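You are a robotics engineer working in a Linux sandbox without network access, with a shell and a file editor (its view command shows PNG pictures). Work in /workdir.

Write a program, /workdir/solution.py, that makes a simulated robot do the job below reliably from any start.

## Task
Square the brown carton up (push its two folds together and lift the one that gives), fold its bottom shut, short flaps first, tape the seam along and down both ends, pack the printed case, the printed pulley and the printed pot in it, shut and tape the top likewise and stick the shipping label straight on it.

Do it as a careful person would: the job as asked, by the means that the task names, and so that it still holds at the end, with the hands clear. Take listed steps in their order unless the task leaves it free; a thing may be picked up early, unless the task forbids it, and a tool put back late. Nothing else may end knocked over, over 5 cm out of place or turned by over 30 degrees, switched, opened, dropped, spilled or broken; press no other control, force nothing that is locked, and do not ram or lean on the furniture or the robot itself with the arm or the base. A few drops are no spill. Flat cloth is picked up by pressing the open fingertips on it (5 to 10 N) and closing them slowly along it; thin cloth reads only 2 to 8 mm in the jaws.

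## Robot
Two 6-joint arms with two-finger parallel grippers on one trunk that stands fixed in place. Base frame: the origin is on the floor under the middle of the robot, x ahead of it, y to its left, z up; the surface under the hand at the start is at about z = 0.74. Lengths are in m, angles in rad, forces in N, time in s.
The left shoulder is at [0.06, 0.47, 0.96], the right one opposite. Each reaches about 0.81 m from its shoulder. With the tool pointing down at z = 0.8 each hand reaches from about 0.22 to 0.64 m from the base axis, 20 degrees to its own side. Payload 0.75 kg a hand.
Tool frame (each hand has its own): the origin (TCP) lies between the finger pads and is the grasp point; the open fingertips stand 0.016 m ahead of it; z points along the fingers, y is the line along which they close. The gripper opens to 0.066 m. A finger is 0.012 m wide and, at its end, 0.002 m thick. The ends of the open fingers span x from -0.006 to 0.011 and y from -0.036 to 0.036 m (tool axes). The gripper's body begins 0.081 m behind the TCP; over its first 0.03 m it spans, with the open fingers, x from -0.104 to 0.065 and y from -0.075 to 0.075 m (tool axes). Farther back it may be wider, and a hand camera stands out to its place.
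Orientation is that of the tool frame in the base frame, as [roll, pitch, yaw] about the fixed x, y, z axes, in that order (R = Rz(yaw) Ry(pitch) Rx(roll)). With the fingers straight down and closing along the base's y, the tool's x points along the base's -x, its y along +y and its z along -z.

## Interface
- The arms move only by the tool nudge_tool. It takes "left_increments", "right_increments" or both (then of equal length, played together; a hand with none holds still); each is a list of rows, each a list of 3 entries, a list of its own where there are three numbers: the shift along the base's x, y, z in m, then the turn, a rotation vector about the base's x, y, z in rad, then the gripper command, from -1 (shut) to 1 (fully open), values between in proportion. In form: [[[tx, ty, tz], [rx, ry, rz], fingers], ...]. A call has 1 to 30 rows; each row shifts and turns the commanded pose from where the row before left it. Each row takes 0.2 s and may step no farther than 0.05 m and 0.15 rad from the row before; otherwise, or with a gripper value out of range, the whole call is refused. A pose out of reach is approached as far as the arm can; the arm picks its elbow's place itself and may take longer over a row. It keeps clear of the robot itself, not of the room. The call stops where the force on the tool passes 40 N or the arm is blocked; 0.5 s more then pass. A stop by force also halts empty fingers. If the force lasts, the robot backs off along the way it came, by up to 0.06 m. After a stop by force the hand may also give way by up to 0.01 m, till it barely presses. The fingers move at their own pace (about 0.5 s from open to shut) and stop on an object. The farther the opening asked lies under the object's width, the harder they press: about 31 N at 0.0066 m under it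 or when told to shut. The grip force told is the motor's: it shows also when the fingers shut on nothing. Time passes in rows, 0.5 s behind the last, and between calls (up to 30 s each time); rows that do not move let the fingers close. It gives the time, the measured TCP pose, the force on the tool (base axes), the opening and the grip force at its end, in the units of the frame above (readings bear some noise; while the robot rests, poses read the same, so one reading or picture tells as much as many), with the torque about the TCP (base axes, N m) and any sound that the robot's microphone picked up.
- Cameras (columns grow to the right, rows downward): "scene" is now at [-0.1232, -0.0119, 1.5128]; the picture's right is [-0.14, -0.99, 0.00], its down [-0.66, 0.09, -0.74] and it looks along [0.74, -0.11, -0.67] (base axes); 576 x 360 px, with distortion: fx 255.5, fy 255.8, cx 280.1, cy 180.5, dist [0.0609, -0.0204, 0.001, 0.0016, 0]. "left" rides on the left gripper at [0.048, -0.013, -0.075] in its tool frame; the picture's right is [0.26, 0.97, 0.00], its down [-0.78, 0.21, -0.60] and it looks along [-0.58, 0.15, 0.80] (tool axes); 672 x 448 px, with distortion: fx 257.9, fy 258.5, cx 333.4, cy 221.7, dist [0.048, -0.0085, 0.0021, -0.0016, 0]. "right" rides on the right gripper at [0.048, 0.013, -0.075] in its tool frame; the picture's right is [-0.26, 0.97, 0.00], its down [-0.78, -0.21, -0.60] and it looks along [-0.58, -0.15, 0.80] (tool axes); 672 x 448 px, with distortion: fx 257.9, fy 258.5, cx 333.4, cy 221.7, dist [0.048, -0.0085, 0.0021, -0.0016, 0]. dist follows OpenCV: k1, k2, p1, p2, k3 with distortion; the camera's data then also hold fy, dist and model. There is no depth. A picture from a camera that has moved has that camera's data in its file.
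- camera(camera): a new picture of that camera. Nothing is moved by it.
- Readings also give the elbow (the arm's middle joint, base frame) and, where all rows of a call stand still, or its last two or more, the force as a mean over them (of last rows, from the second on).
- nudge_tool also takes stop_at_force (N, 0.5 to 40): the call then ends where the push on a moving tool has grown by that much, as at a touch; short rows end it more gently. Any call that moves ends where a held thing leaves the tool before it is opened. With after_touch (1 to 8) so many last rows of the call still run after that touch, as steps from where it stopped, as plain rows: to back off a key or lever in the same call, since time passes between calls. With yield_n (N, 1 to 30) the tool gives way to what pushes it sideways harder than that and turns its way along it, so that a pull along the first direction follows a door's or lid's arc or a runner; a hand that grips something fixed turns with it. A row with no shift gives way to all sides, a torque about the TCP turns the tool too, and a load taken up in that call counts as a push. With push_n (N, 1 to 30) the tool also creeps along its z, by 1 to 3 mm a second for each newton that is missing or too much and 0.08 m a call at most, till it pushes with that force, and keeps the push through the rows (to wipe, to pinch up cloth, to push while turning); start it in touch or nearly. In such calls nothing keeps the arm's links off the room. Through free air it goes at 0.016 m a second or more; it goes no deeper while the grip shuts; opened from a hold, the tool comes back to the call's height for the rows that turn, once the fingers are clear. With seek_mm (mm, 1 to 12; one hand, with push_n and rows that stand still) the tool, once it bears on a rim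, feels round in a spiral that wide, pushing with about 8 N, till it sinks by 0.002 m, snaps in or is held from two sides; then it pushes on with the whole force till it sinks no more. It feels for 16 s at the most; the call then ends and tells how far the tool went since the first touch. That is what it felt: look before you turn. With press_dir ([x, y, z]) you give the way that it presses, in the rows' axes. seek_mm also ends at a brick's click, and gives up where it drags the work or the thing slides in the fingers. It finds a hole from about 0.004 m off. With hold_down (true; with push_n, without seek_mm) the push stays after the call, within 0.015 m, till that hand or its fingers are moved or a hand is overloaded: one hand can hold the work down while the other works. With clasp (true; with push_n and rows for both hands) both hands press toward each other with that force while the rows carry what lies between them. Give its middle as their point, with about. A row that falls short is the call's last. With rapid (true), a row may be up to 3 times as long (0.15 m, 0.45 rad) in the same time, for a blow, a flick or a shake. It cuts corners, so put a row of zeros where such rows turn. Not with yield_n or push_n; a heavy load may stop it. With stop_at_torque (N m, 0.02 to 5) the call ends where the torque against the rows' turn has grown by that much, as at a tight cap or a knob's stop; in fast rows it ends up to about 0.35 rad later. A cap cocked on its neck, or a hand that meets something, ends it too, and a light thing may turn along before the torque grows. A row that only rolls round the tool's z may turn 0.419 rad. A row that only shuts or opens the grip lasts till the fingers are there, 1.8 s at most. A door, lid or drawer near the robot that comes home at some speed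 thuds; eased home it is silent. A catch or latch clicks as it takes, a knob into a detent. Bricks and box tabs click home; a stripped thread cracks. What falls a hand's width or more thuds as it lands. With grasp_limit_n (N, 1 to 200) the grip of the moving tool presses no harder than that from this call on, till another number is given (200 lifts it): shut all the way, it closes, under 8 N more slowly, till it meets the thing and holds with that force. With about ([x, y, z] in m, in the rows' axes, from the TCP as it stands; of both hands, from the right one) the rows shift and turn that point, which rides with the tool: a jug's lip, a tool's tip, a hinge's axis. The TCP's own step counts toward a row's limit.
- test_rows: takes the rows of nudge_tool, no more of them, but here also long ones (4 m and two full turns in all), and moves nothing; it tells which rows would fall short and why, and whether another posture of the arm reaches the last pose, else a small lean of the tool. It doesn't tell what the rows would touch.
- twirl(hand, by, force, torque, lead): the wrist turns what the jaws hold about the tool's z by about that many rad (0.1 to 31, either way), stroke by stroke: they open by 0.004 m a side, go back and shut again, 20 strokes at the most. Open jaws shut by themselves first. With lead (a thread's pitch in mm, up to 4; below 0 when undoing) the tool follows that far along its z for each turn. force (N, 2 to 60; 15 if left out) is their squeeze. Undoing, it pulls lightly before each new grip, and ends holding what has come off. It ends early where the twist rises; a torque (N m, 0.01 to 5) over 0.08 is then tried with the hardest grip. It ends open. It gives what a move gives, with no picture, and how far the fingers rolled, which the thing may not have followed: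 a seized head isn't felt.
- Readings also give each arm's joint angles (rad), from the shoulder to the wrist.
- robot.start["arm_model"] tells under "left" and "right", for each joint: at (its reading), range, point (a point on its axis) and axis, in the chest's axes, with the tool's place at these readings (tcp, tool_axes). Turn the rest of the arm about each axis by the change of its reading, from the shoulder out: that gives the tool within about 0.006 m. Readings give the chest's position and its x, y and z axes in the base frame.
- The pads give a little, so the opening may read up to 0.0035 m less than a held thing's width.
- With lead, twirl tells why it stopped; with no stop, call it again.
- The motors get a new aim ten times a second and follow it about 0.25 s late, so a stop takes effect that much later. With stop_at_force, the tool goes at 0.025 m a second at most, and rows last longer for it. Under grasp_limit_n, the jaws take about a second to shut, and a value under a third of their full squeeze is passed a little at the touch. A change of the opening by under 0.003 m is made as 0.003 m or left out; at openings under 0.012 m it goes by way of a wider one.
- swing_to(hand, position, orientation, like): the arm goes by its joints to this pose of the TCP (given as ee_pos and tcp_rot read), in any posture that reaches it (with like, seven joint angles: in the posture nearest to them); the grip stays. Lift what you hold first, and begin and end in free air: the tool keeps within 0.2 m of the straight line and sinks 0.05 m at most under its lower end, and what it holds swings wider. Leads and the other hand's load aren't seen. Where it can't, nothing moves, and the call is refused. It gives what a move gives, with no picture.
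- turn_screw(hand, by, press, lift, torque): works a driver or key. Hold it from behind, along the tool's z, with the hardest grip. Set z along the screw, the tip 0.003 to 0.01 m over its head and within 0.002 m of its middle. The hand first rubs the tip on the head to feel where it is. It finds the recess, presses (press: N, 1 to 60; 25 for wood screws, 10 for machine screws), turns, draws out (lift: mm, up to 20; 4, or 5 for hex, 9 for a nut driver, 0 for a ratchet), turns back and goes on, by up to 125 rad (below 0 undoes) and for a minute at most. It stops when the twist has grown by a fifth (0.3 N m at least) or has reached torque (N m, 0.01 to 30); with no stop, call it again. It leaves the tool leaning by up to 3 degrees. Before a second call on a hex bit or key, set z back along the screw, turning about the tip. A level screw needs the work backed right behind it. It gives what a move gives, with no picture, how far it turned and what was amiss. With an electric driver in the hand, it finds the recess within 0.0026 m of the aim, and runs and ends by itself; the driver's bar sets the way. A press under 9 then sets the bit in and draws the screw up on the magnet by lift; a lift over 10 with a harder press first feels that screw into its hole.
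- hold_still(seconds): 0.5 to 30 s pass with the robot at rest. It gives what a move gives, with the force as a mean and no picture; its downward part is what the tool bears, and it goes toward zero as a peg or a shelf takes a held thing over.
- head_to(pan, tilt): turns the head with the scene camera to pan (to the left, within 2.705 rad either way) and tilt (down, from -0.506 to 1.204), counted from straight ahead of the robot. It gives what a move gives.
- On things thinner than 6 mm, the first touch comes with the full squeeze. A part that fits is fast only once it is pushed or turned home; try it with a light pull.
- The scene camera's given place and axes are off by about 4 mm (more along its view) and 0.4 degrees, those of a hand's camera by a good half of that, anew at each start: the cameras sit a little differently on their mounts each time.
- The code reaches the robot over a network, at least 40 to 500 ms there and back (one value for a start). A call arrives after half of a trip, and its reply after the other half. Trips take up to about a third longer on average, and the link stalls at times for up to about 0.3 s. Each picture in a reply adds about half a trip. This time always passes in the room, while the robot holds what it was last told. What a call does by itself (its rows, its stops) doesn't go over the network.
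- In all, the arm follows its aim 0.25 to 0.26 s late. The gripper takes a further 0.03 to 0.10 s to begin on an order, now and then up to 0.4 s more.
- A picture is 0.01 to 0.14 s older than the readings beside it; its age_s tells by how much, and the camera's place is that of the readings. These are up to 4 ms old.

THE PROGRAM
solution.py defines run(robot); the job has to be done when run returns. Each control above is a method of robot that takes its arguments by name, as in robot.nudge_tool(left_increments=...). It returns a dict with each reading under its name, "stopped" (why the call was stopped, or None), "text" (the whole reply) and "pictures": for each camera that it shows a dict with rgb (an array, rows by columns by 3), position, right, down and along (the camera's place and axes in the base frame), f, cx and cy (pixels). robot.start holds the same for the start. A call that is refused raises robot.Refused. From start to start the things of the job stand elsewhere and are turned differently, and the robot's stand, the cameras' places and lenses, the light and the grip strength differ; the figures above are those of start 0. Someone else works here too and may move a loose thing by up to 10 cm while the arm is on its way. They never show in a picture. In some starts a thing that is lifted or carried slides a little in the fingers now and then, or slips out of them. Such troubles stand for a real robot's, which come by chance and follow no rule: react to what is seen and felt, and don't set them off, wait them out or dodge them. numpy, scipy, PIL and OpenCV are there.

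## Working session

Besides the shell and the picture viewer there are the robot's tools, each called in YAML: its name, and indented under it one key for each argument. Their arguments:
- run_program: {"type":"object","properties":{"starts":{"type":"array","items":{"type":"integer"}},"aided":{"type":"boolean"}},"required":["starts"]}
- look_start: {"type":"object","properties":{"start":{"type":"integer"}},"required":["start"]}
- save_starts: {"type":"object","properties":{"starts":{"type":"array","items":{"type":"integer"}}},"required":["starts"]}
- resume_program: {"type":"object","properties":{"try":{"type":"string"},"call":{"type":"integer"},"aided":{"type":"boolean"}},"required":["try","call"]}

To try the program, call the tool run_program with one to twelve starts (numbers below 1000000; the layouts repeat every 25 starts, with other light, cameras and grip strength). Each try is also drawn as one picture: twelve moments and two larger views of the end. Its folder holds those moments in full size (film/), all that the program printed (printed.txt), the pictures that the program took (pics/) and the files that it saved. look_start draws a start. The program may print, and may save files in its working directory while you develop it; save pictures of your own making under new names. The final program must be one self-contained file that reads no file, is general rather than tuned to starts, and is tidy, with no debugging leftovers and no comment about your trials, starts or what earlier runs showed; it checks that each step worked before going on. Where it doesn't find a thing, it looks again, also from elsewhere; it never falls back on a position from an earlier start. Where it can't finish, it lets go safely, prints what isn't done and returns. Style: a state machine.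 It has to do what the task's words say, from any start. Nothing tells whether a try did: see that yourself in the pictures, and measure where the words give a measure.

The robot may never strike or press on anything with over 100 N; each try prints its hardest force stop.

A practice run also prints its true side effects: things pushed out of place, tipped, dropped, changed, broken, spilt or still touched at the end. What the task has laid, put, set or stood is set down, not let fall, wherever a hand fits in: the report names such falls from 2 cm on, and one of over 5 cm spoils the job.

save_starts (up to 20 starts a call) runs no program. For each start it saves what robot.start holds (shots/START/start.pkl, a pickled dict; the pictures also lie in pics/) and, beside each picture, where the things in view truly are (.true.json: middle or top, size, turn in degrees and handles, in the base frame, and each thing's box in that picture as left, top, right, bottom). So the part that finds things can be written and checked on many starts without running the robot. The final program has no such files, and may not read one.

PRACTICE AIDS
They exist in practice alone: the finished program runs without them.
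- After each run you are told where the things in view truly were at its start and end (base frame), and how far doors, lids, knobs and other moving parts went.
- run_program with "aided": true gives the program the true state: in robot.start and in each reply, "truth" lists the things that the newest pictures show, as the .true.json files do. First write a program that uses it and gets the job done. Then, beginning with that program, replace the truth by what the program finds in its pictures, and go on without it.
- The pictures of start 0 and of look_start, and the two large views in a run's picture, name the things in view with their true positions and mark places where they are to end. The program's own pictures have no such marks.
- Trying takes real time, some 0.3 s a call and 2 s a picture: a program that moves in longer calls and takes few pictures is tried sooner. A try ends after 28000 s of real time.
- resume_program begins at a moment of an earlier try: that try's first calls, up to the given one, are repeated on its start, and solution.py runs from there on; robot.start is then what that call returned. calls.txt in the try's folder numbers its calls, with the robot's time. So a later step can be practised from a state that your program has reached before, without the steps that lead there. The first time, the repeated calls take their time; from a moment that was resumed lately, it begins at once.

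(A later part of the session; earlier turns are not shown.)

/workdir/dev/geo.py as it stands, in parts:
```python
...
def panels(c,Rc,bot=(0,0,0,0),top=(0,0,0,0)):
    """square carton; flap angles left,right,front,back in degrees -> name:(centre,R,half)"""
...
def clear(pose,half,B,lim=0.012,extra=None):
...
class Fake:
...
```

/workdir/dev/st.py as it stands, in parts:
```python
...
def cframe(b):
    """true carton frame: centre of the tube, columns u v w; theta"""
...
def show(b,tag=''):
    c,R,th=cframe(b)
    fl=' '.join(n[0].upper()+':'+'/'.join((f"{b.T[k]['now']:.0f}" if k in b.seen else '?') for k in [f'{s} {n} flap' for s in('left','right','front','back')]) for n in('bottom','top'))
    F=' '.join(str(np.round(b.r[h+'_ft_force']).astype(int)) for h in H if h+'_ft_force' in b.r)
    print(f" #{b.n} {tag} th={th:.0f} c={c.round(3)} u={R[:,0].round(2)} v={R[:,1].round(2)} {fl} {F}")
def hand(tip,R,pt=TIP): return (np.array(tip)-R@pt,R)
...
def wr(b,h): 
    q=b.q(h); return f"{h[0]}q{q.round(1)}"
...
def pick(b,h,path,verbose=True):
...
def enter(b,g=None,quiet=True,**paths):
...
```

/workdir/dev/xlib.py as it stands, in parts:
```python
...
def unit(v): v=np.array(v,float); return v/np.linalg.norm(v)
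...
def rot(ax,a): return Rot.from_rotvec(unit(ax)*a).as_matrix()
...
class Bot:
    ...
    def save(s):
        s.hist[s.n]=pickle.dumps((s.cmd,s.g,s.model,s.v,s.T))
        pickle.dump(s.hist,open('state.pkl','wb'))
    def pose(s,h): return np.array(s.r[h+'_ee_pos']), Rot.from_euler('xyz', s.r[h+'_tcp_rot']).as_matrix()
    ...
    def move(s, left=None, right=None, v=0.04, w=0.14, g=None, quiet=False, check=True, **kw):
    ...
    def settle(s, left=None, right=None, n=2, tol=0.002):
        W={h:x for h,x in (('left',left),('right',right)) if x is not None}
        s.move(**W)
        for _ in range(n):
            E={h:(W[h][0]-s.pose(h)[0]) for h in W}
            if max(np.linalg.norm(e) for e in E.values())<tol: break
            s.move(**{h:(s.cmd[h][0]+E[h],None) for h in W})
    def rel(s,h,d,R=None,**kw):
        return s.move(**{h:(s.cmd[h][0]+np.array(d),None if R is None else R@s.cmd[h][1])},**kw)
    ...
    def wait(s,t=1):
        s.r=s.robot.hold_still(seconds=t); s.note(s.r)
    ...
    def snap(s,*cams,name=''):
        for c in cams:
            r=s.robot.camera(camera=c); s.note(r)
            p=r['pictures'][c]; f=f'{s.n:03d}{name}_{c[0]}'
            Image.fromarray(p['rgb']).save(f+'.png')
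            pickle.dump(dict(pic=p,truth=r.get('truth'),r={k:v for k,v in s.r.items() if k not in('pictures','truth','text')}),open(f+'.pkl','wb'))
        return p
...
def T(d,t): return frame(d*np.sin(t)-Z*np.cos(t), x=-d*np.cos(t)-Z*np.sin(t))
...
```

resume_program:
  try: "runs/020_start26"
  call: 18
  aided: true

```text
start 26: the program ran to its end; ended at 60 s after 19 calls; force stops 0; side effects: carton left top is still touched; carton back is still touched; picture: runs/031_start26/film.png
truly, at the start (base frame, m): brown carton middle [0.452, -0.015, 0.742], turned -88.0 degrees; printed case middle [0.542, 0.395, 0.763], turned -153.0 degrees; brown carton inside top [0.407, -0.016, 0.818], turned -88.0 degrees; printed pulley middle [0.576, 0.306, 0.764], turned -159.0 degrees; printed pot middle [0.609, 0.218, 0.769], turned -159.0 degrees; shipping label middle [0.654, -0.294, 0.815], turned -97.0 degrees; brown carton front bottom flap middle [0.363, -0.018, 0.742], turned to 0.0 degrees (shut 90.0, open 0.0); brown carton left bottom flap middle [0.366, 0.017, 0.748], turned to 0.0 degrees (shut 90.0, open 0.0); brown carton back bottom flap middle [0.368, -0.168, 0.751], turned to 0.0 degrees (shut 90.0, open 0.0); brown carton left wall middle [0.451, 0.02, 0.748], turned to 2.0 degrees (shut 90.0, open 0.0); brown carton back wall middle [0.457, -0.165, 0.751], turned to 178.0 degrees (shut 90.0, open 0.0); brown carton left top flap middle [0.535, 0.023, 0.748], turned to 0.0 degrees (shut 90.0, open 0.0); brown carton front top flap middle [0.541, -0.012, 0.742], turned to 0.0 degrees (shut 90.0, open 0.0); brown carton back top flap middle [0.546, -0.162, 0.751], turned to 0.0 degrees (shut 90.0, open 0.0); parts board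 middle [0.576, 0.306, 0.744], turned -159.0 degrees
truly, at the end (base frame, m): brown carton middle [0.459, -0.029, 0.742], turned -82.0 degrees; printed case middle [0.542, 0.395, 0.763], turned -153.0 degrees; brown carton inside top [0.415, -0.035, 0.818], turned -82.0 degrees; printed pulley middle [0.576, 0.306, 0.764], turned -159.0 degrees; printed pot middle [0.609, 0.218, 0.769], turned -159.0 degrees; shipping label middle [0.654, -0.294, 0.815], turned -97.0 degrees; brown carton left wall middle [0.444, 0.082, 0.819], turned to 90.6 degrees (shut 90.0, open 0.0); brown carton right bottom flap middle [0.412, -0.111, 0.818], turned to 72.5 degrees (shut 90.0, open 0.0); brown carton left top flap middle [0.528, 0.094, 0.819], turned to 0.0 degrees (shut 90.0, open 0.0); brown carton front bottom flap middle [0.371, -0.041, 0.742], turned to 0.9 degrees (shut 90.0, open 0.0); brown carton left bottom flap middle [0.36, 0.071, 0.819], turned to -0.0 degrees (shut 90.0, open 0.0); brown carton right wall middle [0.475, -0.139, 0.819], turned to 90.6 degrees (shut 90.0, open 0.0); brown carton front top flap middle [0.547, -0.017, 0.742], turned to 0.2 degrees (shut 90.0, open 0.0); brown carton back bottom flap middle [0.371, -0.04, 0.895], turned to 0.0 degrees (shut 90.0, open 0.0); brown carton back wall middle [0.459, -0.028, 0.895], turned to 89.4 degrees (shut 90.0, open 0.0); brown carton back top flap middle [0.547, -0.015, 0.895], turned to 0.0 degrees (shut 90.0, open 0.0)
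truly, parts that move: brown carton front bottom flap turns from 90 (shut) to 0 (open) degrees: 0 at the start, 0 to 1 on the way, 0.9 at the end; brown carton left bottom flap turns from 90 (shut) to 0 (open) degrees: 0 at the start, 0 to 0 on the way, -0 at the end; brown carton back bottom flap turns from 90 (shut) to 0 (open) degrees: 0 at the start, 0 to 0 on the way, 0 at the end; brown carton left wall turns from 90 (shut) to 0 (open) degrees: 2 at the start, 2 to 90.6 on the way, 90.6 at the end; brown carton back wall turns from 90 (shut) to 0 (open) degrees: 178 at the start, 89.4 to 178 on the way, 89.4 at the end; brown carton left top flap turns from 90 (shut) to 0 (open) degrees: 0 at the start, 0 to 0 on the way, 0 at the end; brown carton front top flap turns from 90 (shut) to 0 (open) degrees: 0 at the start, 0 to 0.2 on the way, 0.2 at the end; brown carton back top flap turns from 90 (shut) to 0 (open) degrees: 0 at the start, 0 to 0 on the way, 0 at the end
 #21  th=90 c=[ 0.455 -0.024  0.819] u=[ 0.09 -1.   -0.  ] v=[1.   0.09 0.  ] B:-0/0/1/0 T:0/-0/0/0 [ 0  4 12] [ 4  2 -5]
rq[ 0.9  0.2  2.5 -2.2  0.6 -0.5]
#23 r [ 0.362 -0.192  0.795] e[-1. -5.  8.] a[-2.  1. -1.] F[-2. -4.  5.] w0.0 24.3
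#24 r [ 0.364 -0.188  0.786] e[-0. -5.  7.] a[-2.  1. -1.] F[-2. -4.  6.] w0.0 24.8
 #25 (0, 30, 60) th=90 c=[ 0.456 -0.026  0.819] u=[ 0.1 -1.  -0. ] v=[ 1.   0.1 -0. ] B:-0/68/1/0 T:0/-0/0/0 [ 0  4 12] [-6 -7  5]
 #26 (80, 100) th=90 c=[ 0.457 -0.026  0.819] u=[ 0.11 -0.99 -0.  ] v=[ 0.99  0.11 -0.  ] B:-0/94/1/0 T:0/-0/0/0 [ 1  4 13] [-6 -8  4]
 #27 (115,) th=90 c=[ 0.457 -0.026  0.819] u=[ 0.11 -0.99 -0.  ] v=[ 0.99  0.11 -0.  ] B:-0/102/1/0 T:0/-0/0/0 [ 1  4 14] [-6 -6  3]
 #28 (130,) th=90 c=[ 0.457 -0.027  0.819] u=[ 0.11 -0.99 -0.  ] v=[ 0.99  0.11 -0.  ] B:-0/111/1/0 T:0/-0/0/0 [ 1  4 12] [-6 -7  4]
 #29 (145,) th=90 c=[ 0.458 -0.027  0.819] u=[ 0.12 -0.99 -0.  ] v=[0.99 0.12 0.  ] B:-0/120/1/0 T:0/-0/0/0 [ 1  4 12] [-7 -8  4]
 #30 (160,) th=90 c=[ 0.458 -0.027  0.819] u=[ 0.12 -0.99  0.  ] v=[0.99 0.12 0.  ] B:-0/131/1/0 T:0/-0/0/0 [ 2  4 12] [-7 -7  5]
 #31 (175,) th=91 c=[ 0.46  -0.028  0.819] u=[ 0.14 -0.99 -0.  ] v=[0.99 0.14 0.  ] B:-0/139/1/0 T:0/-0/0/0 [ 3  3 12] [-8 -7  4]
 #34 (150, 120, 100) th=91 c=[ 0.46  -0.028  0.819] u=[ 0.14 -0.99  0.  ] v=[ 0.99  0.14 -0.  ] B:-0/93/1/0 T:0/?/0/0 [ 2  3 12] [ 4  8 -8]
 #35 (80, 60) th=91 c=[ 0.46  -0.028  0.819] u=[ 0.14 -0.99  0.  ] v=[ 0.99  0.14 -0.  ] B:-0/72/1/0 T:0/?/0/0 [ 1  4 13] [ 2  6 -8]
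 #36 (30, 0) th=91 c=[ 0.46  -0.028  0.819] u=[ 0.14 -0.99  0.  ] v=[0.99 0.14 0.  ] B:-0/72/1/0 T:0/?/0/0 [ 2  4 13] [ 3  6 -8]
 #37  th=91 c=[ 0.459 -0.028  0.819] u=[ 0.14 -0.99 -0.  ] v=[0.99 0.14 0.  ] B:-0/72/1/0 T:0/?/0/0 [ 2  3 13] [ 1  3 -6]
```

```bash
cd /workdir; cat > /tmp/p.py <<'E'
def arc(c,R,angs,r=0.055,off=0.007):
    u,v,w=R.T; Hn=c+0.02*u-0.0505*v+0.075*w; o=[]
    for a in angs:
        az=rad(-10); RR=T(v*np.cos(az)-u*np.sin(az),rad(35))
        o.append(hand(Hn+r*(-np.cos(rad(a))*v-np.sin(rad(a))*w)+off*(np.cos(rad(a))*w-np.sin(rad(a))*v),RR))
    return o
E
cat > /tmp/t.py <<'E'
exec(open('/workdir/dev/st.py').read()); exec(open('/workdir/dev/geo.py').read()); exec(open('/tmp/p.py').read())
u=unit(A(0.14,-1,0)); R=np.column_stack([u,np.cross(Z,u),Z]); c=A(0.459,-0.028,0.8185); b=Fake()
an=range(0,91,30); P=arc(c,R,an); pick(b,'right',P)
for a,p in zip(an,P): print(a,clear(p,0,panels(c,R,(0,90,0,a))))
E
python3 /tmp/t.py
cat > solution.py <<'E'
exec(open('/workdir/dev/st.py').read()); exec(open('/tmp/p.py').read())
def run(robot):
    b=Bot(robot,('031_start26',37))
    c,R,th=b.v['cf']; u,v,w=R.T
    b.rel('right',0.06*u-0.03*v+0.04*Z,quiet=True); b.rel('right',0.12*Z,quiet=True)
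    p0=arc(c,R,[0],off=0.03)[0]
    enter(b,right=[(p0[0]+0.03*Z,p0[1])]+arc(c,R,range(0,91,30))); print(wr(b,'right'))
    b.snap('scene')
    b.settle(right=p0,n=1)
    dz=b.cmd['right'][0]-p0[0]
    def go(an): b.move(right=[(p+dz,R_) for p,R_ in arc(c,R,an)],v=0.012,quiet=True); show(b,an)
    for an in ((0,10),(20,),(30,),(45,),(60,),(75,),(90,),(100,)): go(an)
    b.snap('scene','right')
    for an in ((80,60),(40,20,0)): go(an)
    b.wait(10); show(b)
E
```

```text
  pick right m=0.62 q=[ 1.2  0.4  1.6 -0.7  1.   1.5]->[ 1.1  0.6  1.5 -0.7  0.9  1.6]
0 t+|KBF:1 t-|KBF:1
30 t+|KBF:3 t-|KBF:3
60 t+|KBF:1 t-|KBF:1
90 f+|KBF:10 t+|KBF:-1 f-|KBF:11 t-|KBF:-1
```

resume_program:
  try: "runs/031_start26"
  call: 37
  aided: true

```text
start 26: the program ran to its end; ended at 96 s after 20 calls; force stops 2, the hardest at 40 N; side effects: none; picture: runs/032_start26/film.png
truly, at the start (base frame, m): brown carton middle [0.452, -0.015, 0.742], turned -88.0 degrees; printed case middle [0.542, 0.395, 0.763], turned -153.0 degrees; brown carton inside top [0.407, -0.016, 0.818], turned -88.0 degrees; printed pulley middle [0.576, 0.306, 0.764], turned -159.0 degrees; printed pot middle [0.609, 0.218, 0.769], turned -159.0 degrees; shipping label middle [0.654, -0.294, 0.815], turned -97.0 degrees; brown carton front bottom flap middle [0.363, -0.018, 0.742], turned to 0.0 degrees (shut 90.0, open 0.0); brown carton left bottom flap middle [0.366, 0.017, 0.748], turned to 0.0 degrees (shut 90.0, open 0.0); brown carton back bottom flap middle [0.368, -0.168, 0.751], turned to 0.0 degrees (shut 90.0, open 0.0); brown carton left wall middle [0.451, 0.02, 0.748], turned to 2.0 degrees (shut 90.0, open 0.0); brown carton back wall middle [0.457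, -0.165, 0.751], turned to 178.0 degrees (shut 90.0, open 0.0); brown carton left top flap middle [0.535, 0.023, 0.748], turned to 0.0 degrees (shut 90.0, open 0.0); brown carton front top flap middle [0.541, -0.012, 0.742], turned to 0.0 degrees (shut 90.0, open 0.0); brown carton back top flap middle [0.546, -0.162, 0.751], turned to 0.0 degrees (shut 90.0, open 0.0); parts board middle [0.576, 0.306, 0.744], turned -159.0 degrees
truly, at the end (base frame, m): brown carton middle [0.508, -0.021, 0.742], turned -83.0 degrees; printed case middle [0.542, 0.395, 0.763], turned -153.0 degrees; brown carton inside top [0.464, -0.027, 0.818], turned -83.0 degrees; printed pulley middle [0.576, 0.306, 0.764], turned -159.0 degrees; printed pot middle [0.609, 0.218, 0.769], turned -159.0 degrees; shipping label middle [0.654, -0.294, 0.815], turned -97.0 degrees; brown carton left wall middle [0.494, 0.088, 0.819], turned to 88.4 degrees (shut 90.0, open 0.0); brown carton back bottom flap middle [0.421, -0.036, 0.893], turned to 4.2 degrees (shut 90.0, open 0.0); brown carton left bottom flap middle [0.41, 0.076, 0.819], turned to 1.4 degrees (shut 90.0, open 0.0); brown carton left top flap middle [0.579, 0.099, 0.819], turned to 0.0 degrees (shut 90.0, open 0.0); brown carton front bottom flap middle [0.42, -0.032, 0.743], turned to 1.2 degrees (shut 90.0, open 0.0); brown carton right bottom flap middle [0.461, -0.105, 0.819], turned to 73.6 degrees (shut 90.0, open 0.0); brown carton back wall middle [0.509, -0.025, 0.895], turned to 91.6 degrees (shut 90.0, open 0.0); brown carton front top flap middle [0.596, -0.01, 0.743], turned to 1.2 degrees (shut 90.0, open 0.0); brown carton right wall middle [0.523, -0.134, 0.819], turned to 88.4 degrees (shut 90.0, open 0.0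); brown carton back top flap middle [0.597, -0.014, 0.895], turned to 0.0 degrees (shut 90.0, open 0.0)
truly, parts that move: brown carton front bottom flap turns from 90 (shut) to 0 (open) degrees: 0 at the start, -0.4 to 2.3 on the way, 1.2 at the end; brown carton left bottom flap turns from 90 (shut) to 0 (open) degrees: 0 at the start, 0 to 1.5 on the way, 1.4 at the end; brown carton back bottom flap turns from 90 (shut) to 0 (open) degrees: 0 at the start, 0 to 19.6 on the way, 4.2 at the end; brown carton left wall turns from 90 (shut) to 0 (open) degrees: 2 at the start, 2 to 92.8 on the way, 88.4 at the end; brown carton back wall turns from 90 (shut) to 0 (open) degrees: 178 at the start, 87.2 to 178 on the way, 91.6 at the end; brown carton left top flap turns from 90 (shut) to 0 (open) degrees: 0 at the start, 0 to 0 on the way, 0 at the end; brown carton front top flap turns from 90 (shut) to 0 (open) degrees: 0 at the start, 0 to 1.2 on the way, 1.2 at the end; brown carton back top flap turns from 90 (shut) to 0 (open) degrees: 0 at the start, 0 to 0 on the way, 0 at the end
rq[ 1.2  0.3  1.5 -0.6  1.1  1.4]
#43 r [ 0.352 -0.062  0.948] e[-0. -0.  9.] a[ 1. -0.  1.] F[-0.  2.  3.] w0.0 25.0
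#44 r [ 0.352 -0.062  0.939] e[-0. -0.  9.] a[ 1. -0.  1.] F[-0.  3.  5.] w0.0 25.0
 #45 (0, 10) th=91 c=[ 0.459 -0.029  0.818] u=[ 0.14 -0.99 -0.  ] v=[0.99 0.14 0.  ] B:-0/72/1/2 T:0/-0/0/0 [ 2  2 12] [-2  2  6]
 #46 (20,) th=91 c=[ 0.459 -0.029  0.818] u=[ 0.14 -0.99 -0.  ] v=[0.99 0.14 0.  ] B:-0/72/1/10 T:0/-0/0/0 [ 1  3 11] [-2  0  8]
 #47 (30,) th=92 c=[ 0.458 -0.028  0.818] u=[ 0.13 -0.99 -0.  ] v=[0.99 0.13 0.  ] B:-0/73/1/15 T:0/-0/0/0 [ 1  5 10] [-6 -4 12]
 #48 (45,) th=93 c=[ 0.459 -0.026  0.818] u=[ 0.13 -0.99  0.  ] v=[ 0.99  0.13 -0.  ] B:-0/73/-0/19 T:0/-0/0/0 [ 2  4 12] [-17 -15  21]
  STOP stopped in row 2 (right hand): the force on the tool passed its limit at 40 N (the readings are from after the stop); the commanded pose is now the measured one
 #49 (60,) th=92 c=[ 0.467 -0.021  0.818] u=[ 0.13 -0.99 -0.  ] v=[0.99 0.13 0.  ] B:-0/74/0/18 T:0/-0/1/0 [-3  1  1] [-1 -1  4]
 #50 (75,) th=93 c=[ 0.489 -0.018  0.818] u=[ 0.1 -1.   0. ] v=[ 1.   0.1 -0. ] B:-0/73/-0/19 T:0/-0/1/0 [-2  4  0] [-14 -15  28]
 #51 (90,) th=93 c=[ 0.5   -0.014  0.818] u=[ 0.12 -0.99 -0.  ] v=[ 0.99  0.12 -0.  ] B:1/74/-0/20 T:0/-0/1/0 [-1  5  1] [-17 -16  30]
  STOP stopped in row 1 (right hand): the force on the tool passed its limit at 40 N (the readings are from after the stop); the commanded pose is now the measured one
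 #52 (100,) th=92 c=[ 0.508 -0.011  0.818] u=[ 0.13 -0.99  0.  ] v=[0.99 0.13 0.  ] B:2/74/0/18 T:0/-0/1/0 [ 3 -2  2] [6 8 4]
 #55 (80, 60) th=92 c=[ 0.504 -0.014  0.821] u=[ 0.11 -0.99  0.  ] v=[0.99 0.11 0.04] B:2/74/2/18 T:0/?/1/0 [-6  5  5] [ 8  8 16]
 #56 (40, 20, 0) th=88 c=[ 0.509 -0.022  0.819] u=[ 0.13 -0.99 -0.  ] v=[0.99 0.13 0.  ] B:1/74/1/4 T:0/?/1/0 [-2  1  0] [ 1  0 -6]
 #57  th=88 c=[ 0.509 -0.022  0.819] u=[ 0.13 -0.99 -0.  ] v=[0.99 0.13 0.  ] B:1/74/1/4 T:0/?/1/0 [-1  0  1] [ 0  2 -4]
```

```bash
cd /workdir; cat >> dev/st.py <<'E'
CREASE=[(-0.035,0.06),(0.0,0.055),(0.03,0.042),(0.04,0.012),(0.034,-0.03)]
def crease(c,Rc,s,e,Rt,dw=0.0,pts=CREASE):
    """inner fingertip over the short flap of side s at end e"""
    u,v,w=Rc.T; inner=A(0.004,-s*np.sign(Rt[:,1]@u)*0.034,0.016)
    return [hand(c+s*(0.11-d)*u+e*(0.0465+h)*v+dw*w,Rt,inner) for d,h in pts]
E
cat > /tmp/t.py <<'E'
exec(open('/workdir/dev/st.py').read()); exec(open('/workdir/dev/geo.py').read())
b=Fake()
for yaw,cx in ((-83,0.455),(-100,0.42)):
 u=A(np.cos(rad(yaw)),np.sin(rad(yaw)),0); R=np.column_stack([u,np.cross(Z,u),Z]); c=A(cx,-0.02,0.8185); v=R[:,1]
 for tilt,dw in ((65,-0.025),(72,-0.01)):
  for h,s in (('right',1),('left',-1)):
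    Rt=T(v,rad(tilt)); P=crease(c,R,s,-1,Rt,dw)
    c1=A(0.39,-0.02,0.90); u1=-Y; R1=np.column_stack([u1,X,Z]); W=[]
    for k in range(10):
        Rk=rot(u1,-rad(10*k))@R1; W.append(crease(c1,Rk,s,-1,Rk@R.T@Rt,dw)[-1])
    print(yaw,tilt,h); pick(b,h,P+W)
    if s==1: print('   ',clear(P[-1],0.033,panels(c,R,(0,135,0,0)),0.02))
E
python3 /tmp/t.py
```

```text
-83 65 right
  pick right m=0.09 q=[ 1.1  0.6  2.4 -2.1  1.   3. ]->[0.7 0.7 1.1 0.3 1.7 0.7]
    f+|RBF:14 t+|RBF:-2 block|KBF:-0 wrist|KBF:10
-83 65 left
  pick left m=0.32 q=[ 1.4  0.7  2.  -1.5  1.1  2.7]->[0.8 0.8 0.9 0.3 1.8 0.8]
-83 72 right
  pick right m=0.04 q=[ 1.1  0.6  2.4 -2.1  1.2  3. ]->[0.7 0.6 1.1 0.2 1.6 0.7]
    f+|RBF:16 t+|RBF:-2 block|KBF:10 wrist|KBF:17
-83 72 left
  pick left m=0.35 q=[ 1.4  0.7  2.  -1.5  1.3  2.7]->[0.8 0.7 0.9 0.2 1.7 0.8]
-100 65 right
  pick right m=0.30 q=[ 1.5  0.6  2.2 -1.3  1.2  2.8]->[0.7 0.7 1.1 0.3 1.7 0.7]
    f+|RBF:14 t+|RBF:-2 block|KBF:-0 wrist|KBF:10
-100 65 left
  pick left m=0.14 q=[ 1.2  0.6  2.3 -2.   1.   2.9]->[0.8 0.8 0.9 0.3 1.8 0.8]
-100 72 right
  pick right m=0.26 q=[ 1.5  0.7  2.2 -1.4  1.3  2.8]->[0.7 0.6 1.1 0.2 1.6 0.7]
    f+|RBF:16 t+|RBF:-2 block|KBF:10 wrist|KBF:17 wrist|plat:15
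-100 72 left
  pick left m=0.09 q=[ 1.3  0.6  2.4 -2.   1.2  3. ]->[0.8 0.7 0.9 0.2 1.7 0.8]
```

```bash
cd /workdir; cat >> dev/st.py <<'E'
def bias(b,h,pose,n=1):
    b.move(**{h:pose},quiet=True)
    d=pose[0]-b.pose(h)[0]; b.move(**{h:(pose[0]+d,pose[1])},quiet=True); return d
def sh(P,d): return [(p+d,R) for p,R in P]
E
cat > solution.py <<'E'
exec(open('/workdir/dev/st.py').read())
def run(robot):
    b=Bot(robot,('020_start26',18))
    b.rel('left',-0.004*Z,quiet=True); b.rel('right',0.03*Z,quiet=True); b.snap('scene'); show(b)
    S={'left':-1,'right':1}; dw=-0.01; tilt=rad(72); D={}
    for h in ('right','left'):
        c,R,th=cframe(b); u,v,w=R.T; u=unit(u*A(1,1,0)); v=np.cross(Z,u); R=np.column_stack([u,v,Z]); s=S[h]
        Rt=T(v,tilt); P=crease(c,R,s,-1,Rt,dw)
        if h=='left': b.rel(h,0.02*Z,quiet=True); b.rel(h,-0.08*u+0.1*Z,quiet=True); show(b,'unhooked')
        enter(b,**{h:sh(P[:1],0.1*Z+0.02*s*u)+P},g={h:1})
        D[h]=d=bias(b,h,P[0]); print(wr(b,h),d.round(3))
        b.move(**{h:sh(P[1:3],d)},v=0.012,quiet=True); show(b)
        b.move(**{h:sh(P[3:],d)},v=0.012,quiet=True); show(b)
        b.move(g={h:-1}); show(b); b.snap('scene',h)
    c,R,th=cframe(b); u=unit(R[:,0]*A(1,1,0)); v=np.cross(Z,u); R=np.column_stack([u,v,Z])
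    rel={h:(R.T@(b.cmd[h][0]-c),R.T@b.cmd[h][1]) for h in H}
    def P(c,R): return {h:(c+R@rel[h][0],R@rel[h][1]) for h in H}
    c1=A(0.41,-0.02,0.91); u1=-Y; R1=np.column_stack([u1,X,Z])
    b.move(**P(c+0.05*Z,R),v=0.015,quiet=True); show(b,'up')
    for ks in ((1,2,3),(4,5,6),(7,8,9)):
        W=[P(c1,rot(u1,-rad(10*k))@R1) for k in ks]
        b.move(**{h:[x[h] for x in W] for h in H},v=0.015,w=0.08,quiet=True); show(b,ks)
    b.snap('scene')
    R1=rot(u1,-rad(90))@R1; c1[2]=0.862
    b.move(**P(c1,R1),v=0.01); show(b,'down')
    b.move(g={'left':1,'right':1},quiet=True); show(b,'open')
    b.move(**{h:(b.cmd[h][0]+0.07*Z+0.02*S[h]*u1,None) for h in H},v=0.015,quiet=True); show(b)
    b.move(**{h:(b.cmd[h][0]+0.05*Z+0.12*S[h]*u1-0.05*X,None) for h in H},quiet=True); b.snap('scene'); show(b)
E
```

```text
(no output)
```

resume_program:
  try: "runs/020_start26"
  call: 18
  aided: true

```text
start 26: the program ran to its end; ended at 69 s after 32 calls; force stops 0; side effects: none; picture: runs/033_start26/film.png
truly, at the start (base frame, m): brown carton middle [0.452, -0.015, 0.742], turned -88.0 degrees; printed case middle [0.542, 0.395, 0.763], turned -153.0 degrees; brown carton inside top [0.407, -0.016, 0.818], turned -88.0 degrees; printed pulley middle [0.576, 0.306, 0.764], turned -159.0 degrees; printed pot middle [0.609, 0.218, 0.769], turned -159.0 degrees; shipping label middle [0.654, -0.294, 0.815], turned -97.0 degrees; brown carton front bottom flap middle [0.363, -0.018, 0.742], turned to 0.0 degrees (shut 90.0, open 0.0); brown carton left bottom flap middle [0.366, 0.017, 0.748], turned to 0.0 degrees (shut 90.0, open 0.0); brown carton back bottom flap middle [0.368, -0.168, 0.751], turned to 0.0 degrees (shut 90.0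, open 0.0); brown carton left wall middle [0.451, 0.02, 0.748], turned to 2.0 degrees (shut 90.0, open 0.0); brown carton back wall middle [0.457, -0.165, 0.751], turned to 178.0 degrees (shut 90.0, open 0.0); brown carton left top flap middle [0.535, 0.023, 0.748], turned to 0.0 degrees (shut 90.0, open 0.0); brown carton front top flap middle [0.541, -0.012, 0.742], turned to 0.0 degrees (shut 90.0, open 0.0); brown carton back top flap middle [0.546, -0.162, 0.751], turned to 0.0 degrees (shut 90.0, open 0.0); parts board middle [0.576, 0.306, 0.744], turned -159.0 degrees
truly, at the end (base frame, m): brown carton middle [0.452, -0.018, 0.742], turned -108.0 degrees; printed case middle [0.547, 0.396, 0.763], turned -149.0 degrees; printed pulley middle [0.587, 0.31, 0.764], turned -155.0 degrees; printed pot middle [0.626, 0.223, 0.769], turned -156.0 degrees; shipping label middle [0.654, -0.294, 0.815], turned -97.0 degrees; brown carton back bottom flap middle [0.366, 0.003, 0.896], turned to -0.9 degrees (shut 90.0, open 0.0); brown carton left bottom flap middle [0.415, 0.072, 0.817], turned to 64.9 degrees (shut 90.0, open 0.0); brown carton right bottom flap middle [0.333, -0.113, 0.818], turned to -17.9 degrees (shut 90.0, open 0.0); brown carton back wall middle [0.45, -0.025, 0.895], turned to 93.0 degrees (shut 90.0, open 0.0); brown carton right wall middle [0.416, -0.128, 0.819], turned to 87.0 degrees (shut 90.0, open 0.0); brown carton left wall middle [0.486, 0.085, 0.819], turned to 87.0 degrees (shut 90.0, open 0.0); brown carton right top flap middle [0.497, -0.154, 0.818], turned to -0.0 degrees (shut 90.0, open 0.0); brown carton front bottom flap middle [0.368, 0.01, 0.742], turned to -0.3 degrees (shut 90.0, open 0.0); brown carton back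 top flap middle [0.534, -0.053, 0.895], turned to 0.1 degrees (shut 90.0, open 0.0); brown carton front top flap middle [0.536, -0.046, 0.742], turned to 1.2 degrees (shut 90.0, open 0.0); parts board middle [0.587, 0.31, 0.744], turned -155.0 degrees
truly, parts that move: brown carton front bottom flap turns from 90 (shut) to 0 (open) degrees: 0 at the start, -2.2 to 1 on the way, -0.3 at the end; brown carton left bottom flap turns from 90 (shut) to 0 (open) degrees: 0 at the start, 0 to 103.9 on the way, 64.9 at the end; brown carton back bottom flap turns from 90 (shut) to 0 (open) degrees: 0 at the start, -1.7 to 1.3 on the way, -0.9 at the end; brown carton left wall turns from 90 (shut) to 0 (open) degrees: 2 at the start, 2 to 94.6 on the way, 87 at the end; brown carton back wall turns from 90 (shut) to 0 (open) degrees: 178 at the start, 85.4 to 178 on the way, 93 at the end; brown carton left top flap turns from 90 (shut) to 0 (open) degrees: 0 at the start, 0 to 11 on the way, 0.2 at the end; brown carton front top flap turns from 90 (shut) to 0 (open) degrees: 0 at the start, 0 to 2.7 on the way, 1.2 at the end; brown carton back top flap turns from 90 (shut) to 0 (open) degrees: 0 at the start, 0 to 0.1 on the way, 0.1 at the end
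6]
  >> right hand out of reach, approached as far as the arm can: row 13 (row 13: joint 4 at its end (1 is at the shoulder); short by 0.008 m and 0.052 rad)
 #42 (1, 2, 3) th=87 c=[ 0.399 -0.02   0.907] u=[-0.01 -0.98  0.19] v=[ 0.96 -0.06 -0.27] B:70/-36/-2/-0 T:0/-0/?/0 [-1  0 -5] [ 1  1 -8]
  >> right hand out of reach, approached as far as the arm can: row 1 (row 1: joint 4 at its end (1 is at the shoulder); short by 0.007 m and 0.052 rad)
 #43 (4, 5, 6) th=87 c=[ 0.4   -0.021  0.909] u=[-0.02 -0.98  0.19] v=[ 0.95 -0.08 -0.29] B:70/-36/-2/-0 T:0/-0/?/0 [-1  2 -5] [ 1  0 -6]
  !! IK left 0.0291 elbow 0.03 wrist 1.67 [0.86 1.13 0.03 0.12 2.2  0.96]
  !! IK right 0.0948 elbow 0.97 wrist 1.31 [ 0.78  0.46  0.97  3.05 -1.83 -2.32]
  >> right hand out of reach, approached as far as the arm can: row 1 (row 1: joint 4 at its end (1 is at the shoulder); short by 0.008 m and 0.052 rad)
 #44 (7, 8, 9) th=87 c=[ 0.405 -0.023  0.912] u=[-0.06 -0.98  0.18] v=[ 0.95 -0.11 -0.3 ] B:70/-37/-2/-0 T:0/-0/?/0 [-2  0 -5] [ 2 -2 -7]
  !! IK left 0.025 elbow 0.41 wrist 2.06 [0.86 1.02 0.41 0.1  2.06 0.93]
  !! IK right 0.0923 elbow 1.01 wrist 1.76 [ 0.78  0.45  1.14  3.05 -1.76 -2.34]
#46 l [0.332 0.051 0.908] e[-60.  -5. -22.] a[ -0. -60.  -1.] F[-1. -2.  3.] w0.0 23.4
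#46 r [ 0.32  -0.156  0.922] e[-20. -30. -76.] a[ 17. -40.  29.] F[ 4. -0.  4.] w0.0025 32.0
 #46 down th=87 c=[ 0.407 -0.019  0.885] u=[-0.06 -0.99  0.15] v=[ 0.95 -0.1  -0.29] B:70/-37/-2/-2 T:0/-0/1/0 [-1 -2  3] [4 0 4]
  !! IK left 0.0145 elbow 0.03 wrist 2.2 [0.86 1.2  0.03 0.12 2.2  0.95]
  !! IK right 0.0902 elbow 1.14 wrist 1.76 [ 0.78  0.45  1.14  3.05 -1.76 -2.34]
 #47 open th=86 c=[ 0.425 -0.037  0.849] u=[-0.05 -1.    0.  ] v=[ 0.95 -0.05 -0.3 ] B:65/-18/-2/-2 T:0/-0/3/0 [0 0 3] [0 1 1]
  !! IK left 0.0318 elbow 0.03 wrist 2.2 [0.84 1.09 0.03 0.12 2.2  0.94]
  !! IK right 0.0989 elbow 0.97 wrist 1.8 [ 0.75  0.41  0.97  3.05 -1.83 -2.35]
 #48  th=86 c=[ 0.453 -0.026  0.832] u=[-0.28 -0.96 -0.  ] v=[ 0.95 -0.28 -0.14] B:65/-18/-2/-1 T:0/-0/?/0 [ 1 -4 -4] [ 0  0 -5]
  !! IK left 0.0316 elbow 0.21 wrist 2.01 [0.74 0.38 1.12 0.06 2.01 0.79]
  !! IK right 0.0951 elbow 1.11 wrist 1.83 [ 0.6   0.    1.37  3.05 -1.83 -2.51]
  >> right hand out of reach, approached as far as the arm can: row 1 (row 1: joint 4 at its end (1 is at the shoulder); short by 0.012 m and 0.017 rad)
 #50  th=87 c=[ 0.451 -0.021  0.819] u=[-0.31 -0.95 -0.  ] v=[ 0.95 -0.31 -0.  ] B:65/-18/-0/-1 T:0/-0/?/0 [  3 -10   0] [ 5  8 -1]
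```

```bash
cd /workdir; head -24 runs/033_start26/printed.txt | cut -c1-200; python3 - <<'E'
from PIL import Image
import glob
fs=sorted(glob.glob('/workdir/runs/033_start26/film/*.png'))[1:7]
W=Image.new('RGB',(660*3,420*2))
for i,f in enumerate(fs):
    m=Image.open(f); W.paste(m.crop((170,130,450,308)).resize((660,420),Image.LANCZOS),(660*(i%3),420*(i//3)))
W.save('/tmp/a.png')
E
```

```text
 #21  th=90 c=[ 0.455 -0.024  0.819] u=[ 0.09 -1.   -0.  ] v=[1.   0.09 0.  ] B:-0/0/1/0 T:0/-0/0/0 [ 0  4 12] [ 4  2 -5]
  >> right hand out of reach, approached as far as the arm can: row 10 (row 10: the arm can't take that pose from this posture; short by 0.007 m and 0.087 rad)
  !! posture right [ 0.56  0.07  2.33  0.9   0.03 -1.08] [ 1.12  0.16  2.51  1.22 -1.05 -0.47]
  >> right hand out of reach, approached as far as the arm can: row 1 (row 1: the arm can't take that pose from this posture; short by 0.029 m and 0.0 rad)
rq[ 0.8  0.2  2.5  0.5 -0.3 -0.5] [-0.058  0.032 -0.068]
 #25  th=90 c=[ 0.455 -0.025  0.819] u=[ 0.09 -1.   -0.  ] v=[ 1.    0.09 -0.  ] B:-0/0/1/0 T:0/-0/0/0 [ 0  4 13] [-5 -5  3]
 #26  th=94 c=[ 0.483 -0.019  0.819] u=[ 0.29 -0.96  0.  ] v=[ 0.96  0.29 -0.01] B:-0/11/1/1 T:9/-0/1/0 [ 3 11 13] [-14 -15   8]
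#27 r [ 0.446 -0.155  0.818] e[ 69. -50.  68.] a[-15.  27.  28.] F[-11. -23.  12.] w0.0221 29.8
 #27  th=95 c=[ 0.486 -0.015  0.818] u=[ 0.3  -0.96 -0.  ] v=[0.96 0.3  0.  ] B:-0/6/1/1 T:11/-0/1/0 [ 1 14 14] [-11 -23  12]
 #31 unhooked th=92 c=[0.456 0.019 0.819] u=[ 0.43 -0.9   0.01] v=[ 0.9   0.43 -0.  ] B:-0/-6/1/1 T:1/-0/1/0 [ 8 -6 -3] [-1 -1  2]
  >> left hand out of reach, approached as far as the arm can: row 3 (row 3: the arm would meet the robot's body; short by 0.007 m and 0.0 rad)
  >> left hand out of reach, approached as far as the arm can: row 1 (row 1: the arm would meet the robot's body; short by 0.016 m and 0.0 rad)
lq[ 1.4  0.7  1.8 -1.3  1.4  2.5] [ 0.006  0.    -0.016]
 #36  th=88 c=[ 0.479 -0.007  0.82 ] u=[ 0.44 -0.9   0.01] v=[ 0.9   0.44 -0.  ] B:44/2/1/1 T:1/-0/1/0 [-11  22  10] [  6 -14   3]
 #37  th=92 c=[0.489 0.018 0.819] u=[ 0.17 -0.98  0.  ] v=[0.98 0.17 0.  ] B:104/-27/1/1 T:0/-0/1/0 [-2 -6  0] [-1 -3  3]
#38 l [0.419 0.083 0.825] e[-12.   1.  24.] a[ 1. -0.  0.] F[-2.  3.  1.] w0.0 23.5
 #38  th=91 c=[0.504 0.011 0.819] u=[ 0.08 -1.    0.  ] v=[1.   0.08 0.  ] B:73/-30/1/1 T:0/-0/1/0 [-2  3  1] [-1 -3  3]
 #41 up th=87 c=[0.504 0.012 0.84 ] u=[ 0.05 -0.99  0.13] v=[1.   0.05 0.02] B:70/-35/-0/-0 T:0/-0/?/0 [  4 -10  -7] [ 3  0 -6]
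  >> right hand out of reach, approached as far as the arm can: row 13 (row 13: joint 4 at its end (1 is at the shoulder); short by 0.008 m and 0.052 rad)
 #42 (1, 2, 3) th=87 c=[ 0.399 -0.02   0.907] u=[-0.01 -0.98  0.19] v=[ 0.96 -0.06 -0.27] B:70/-36/-2/-0 T:0/-0/?/0 [-1  0 -5] [ 1  1 -8]
  >> right hand out of reach, approached as far as the arm can: row 1 (row 1: joint 4 at its end (1 is at the shoulder); short by 0.007 m and 0.052 rad)
 #43 (4, 5, 6) th=87 c=[ 0.4   -0.021  0.909] u=[-0.02 -0.98  0.19] v=[ 0.95 -0.08 -0.29] B:70/-36/-2/-0 T:0/-0/?/0 [-1  2 -5] [ 1  0 -6]
  !! IK left 0.0291 elbow 0.03 wrist 1.67 [0.86 1.13 0.03 0.12 2.2  0.96]
  !! IK right 0.0948 elbow 0.97 wrist 1.31 [ 0.78  0.46  0.97  3.05 -1.83 -2.32]
```

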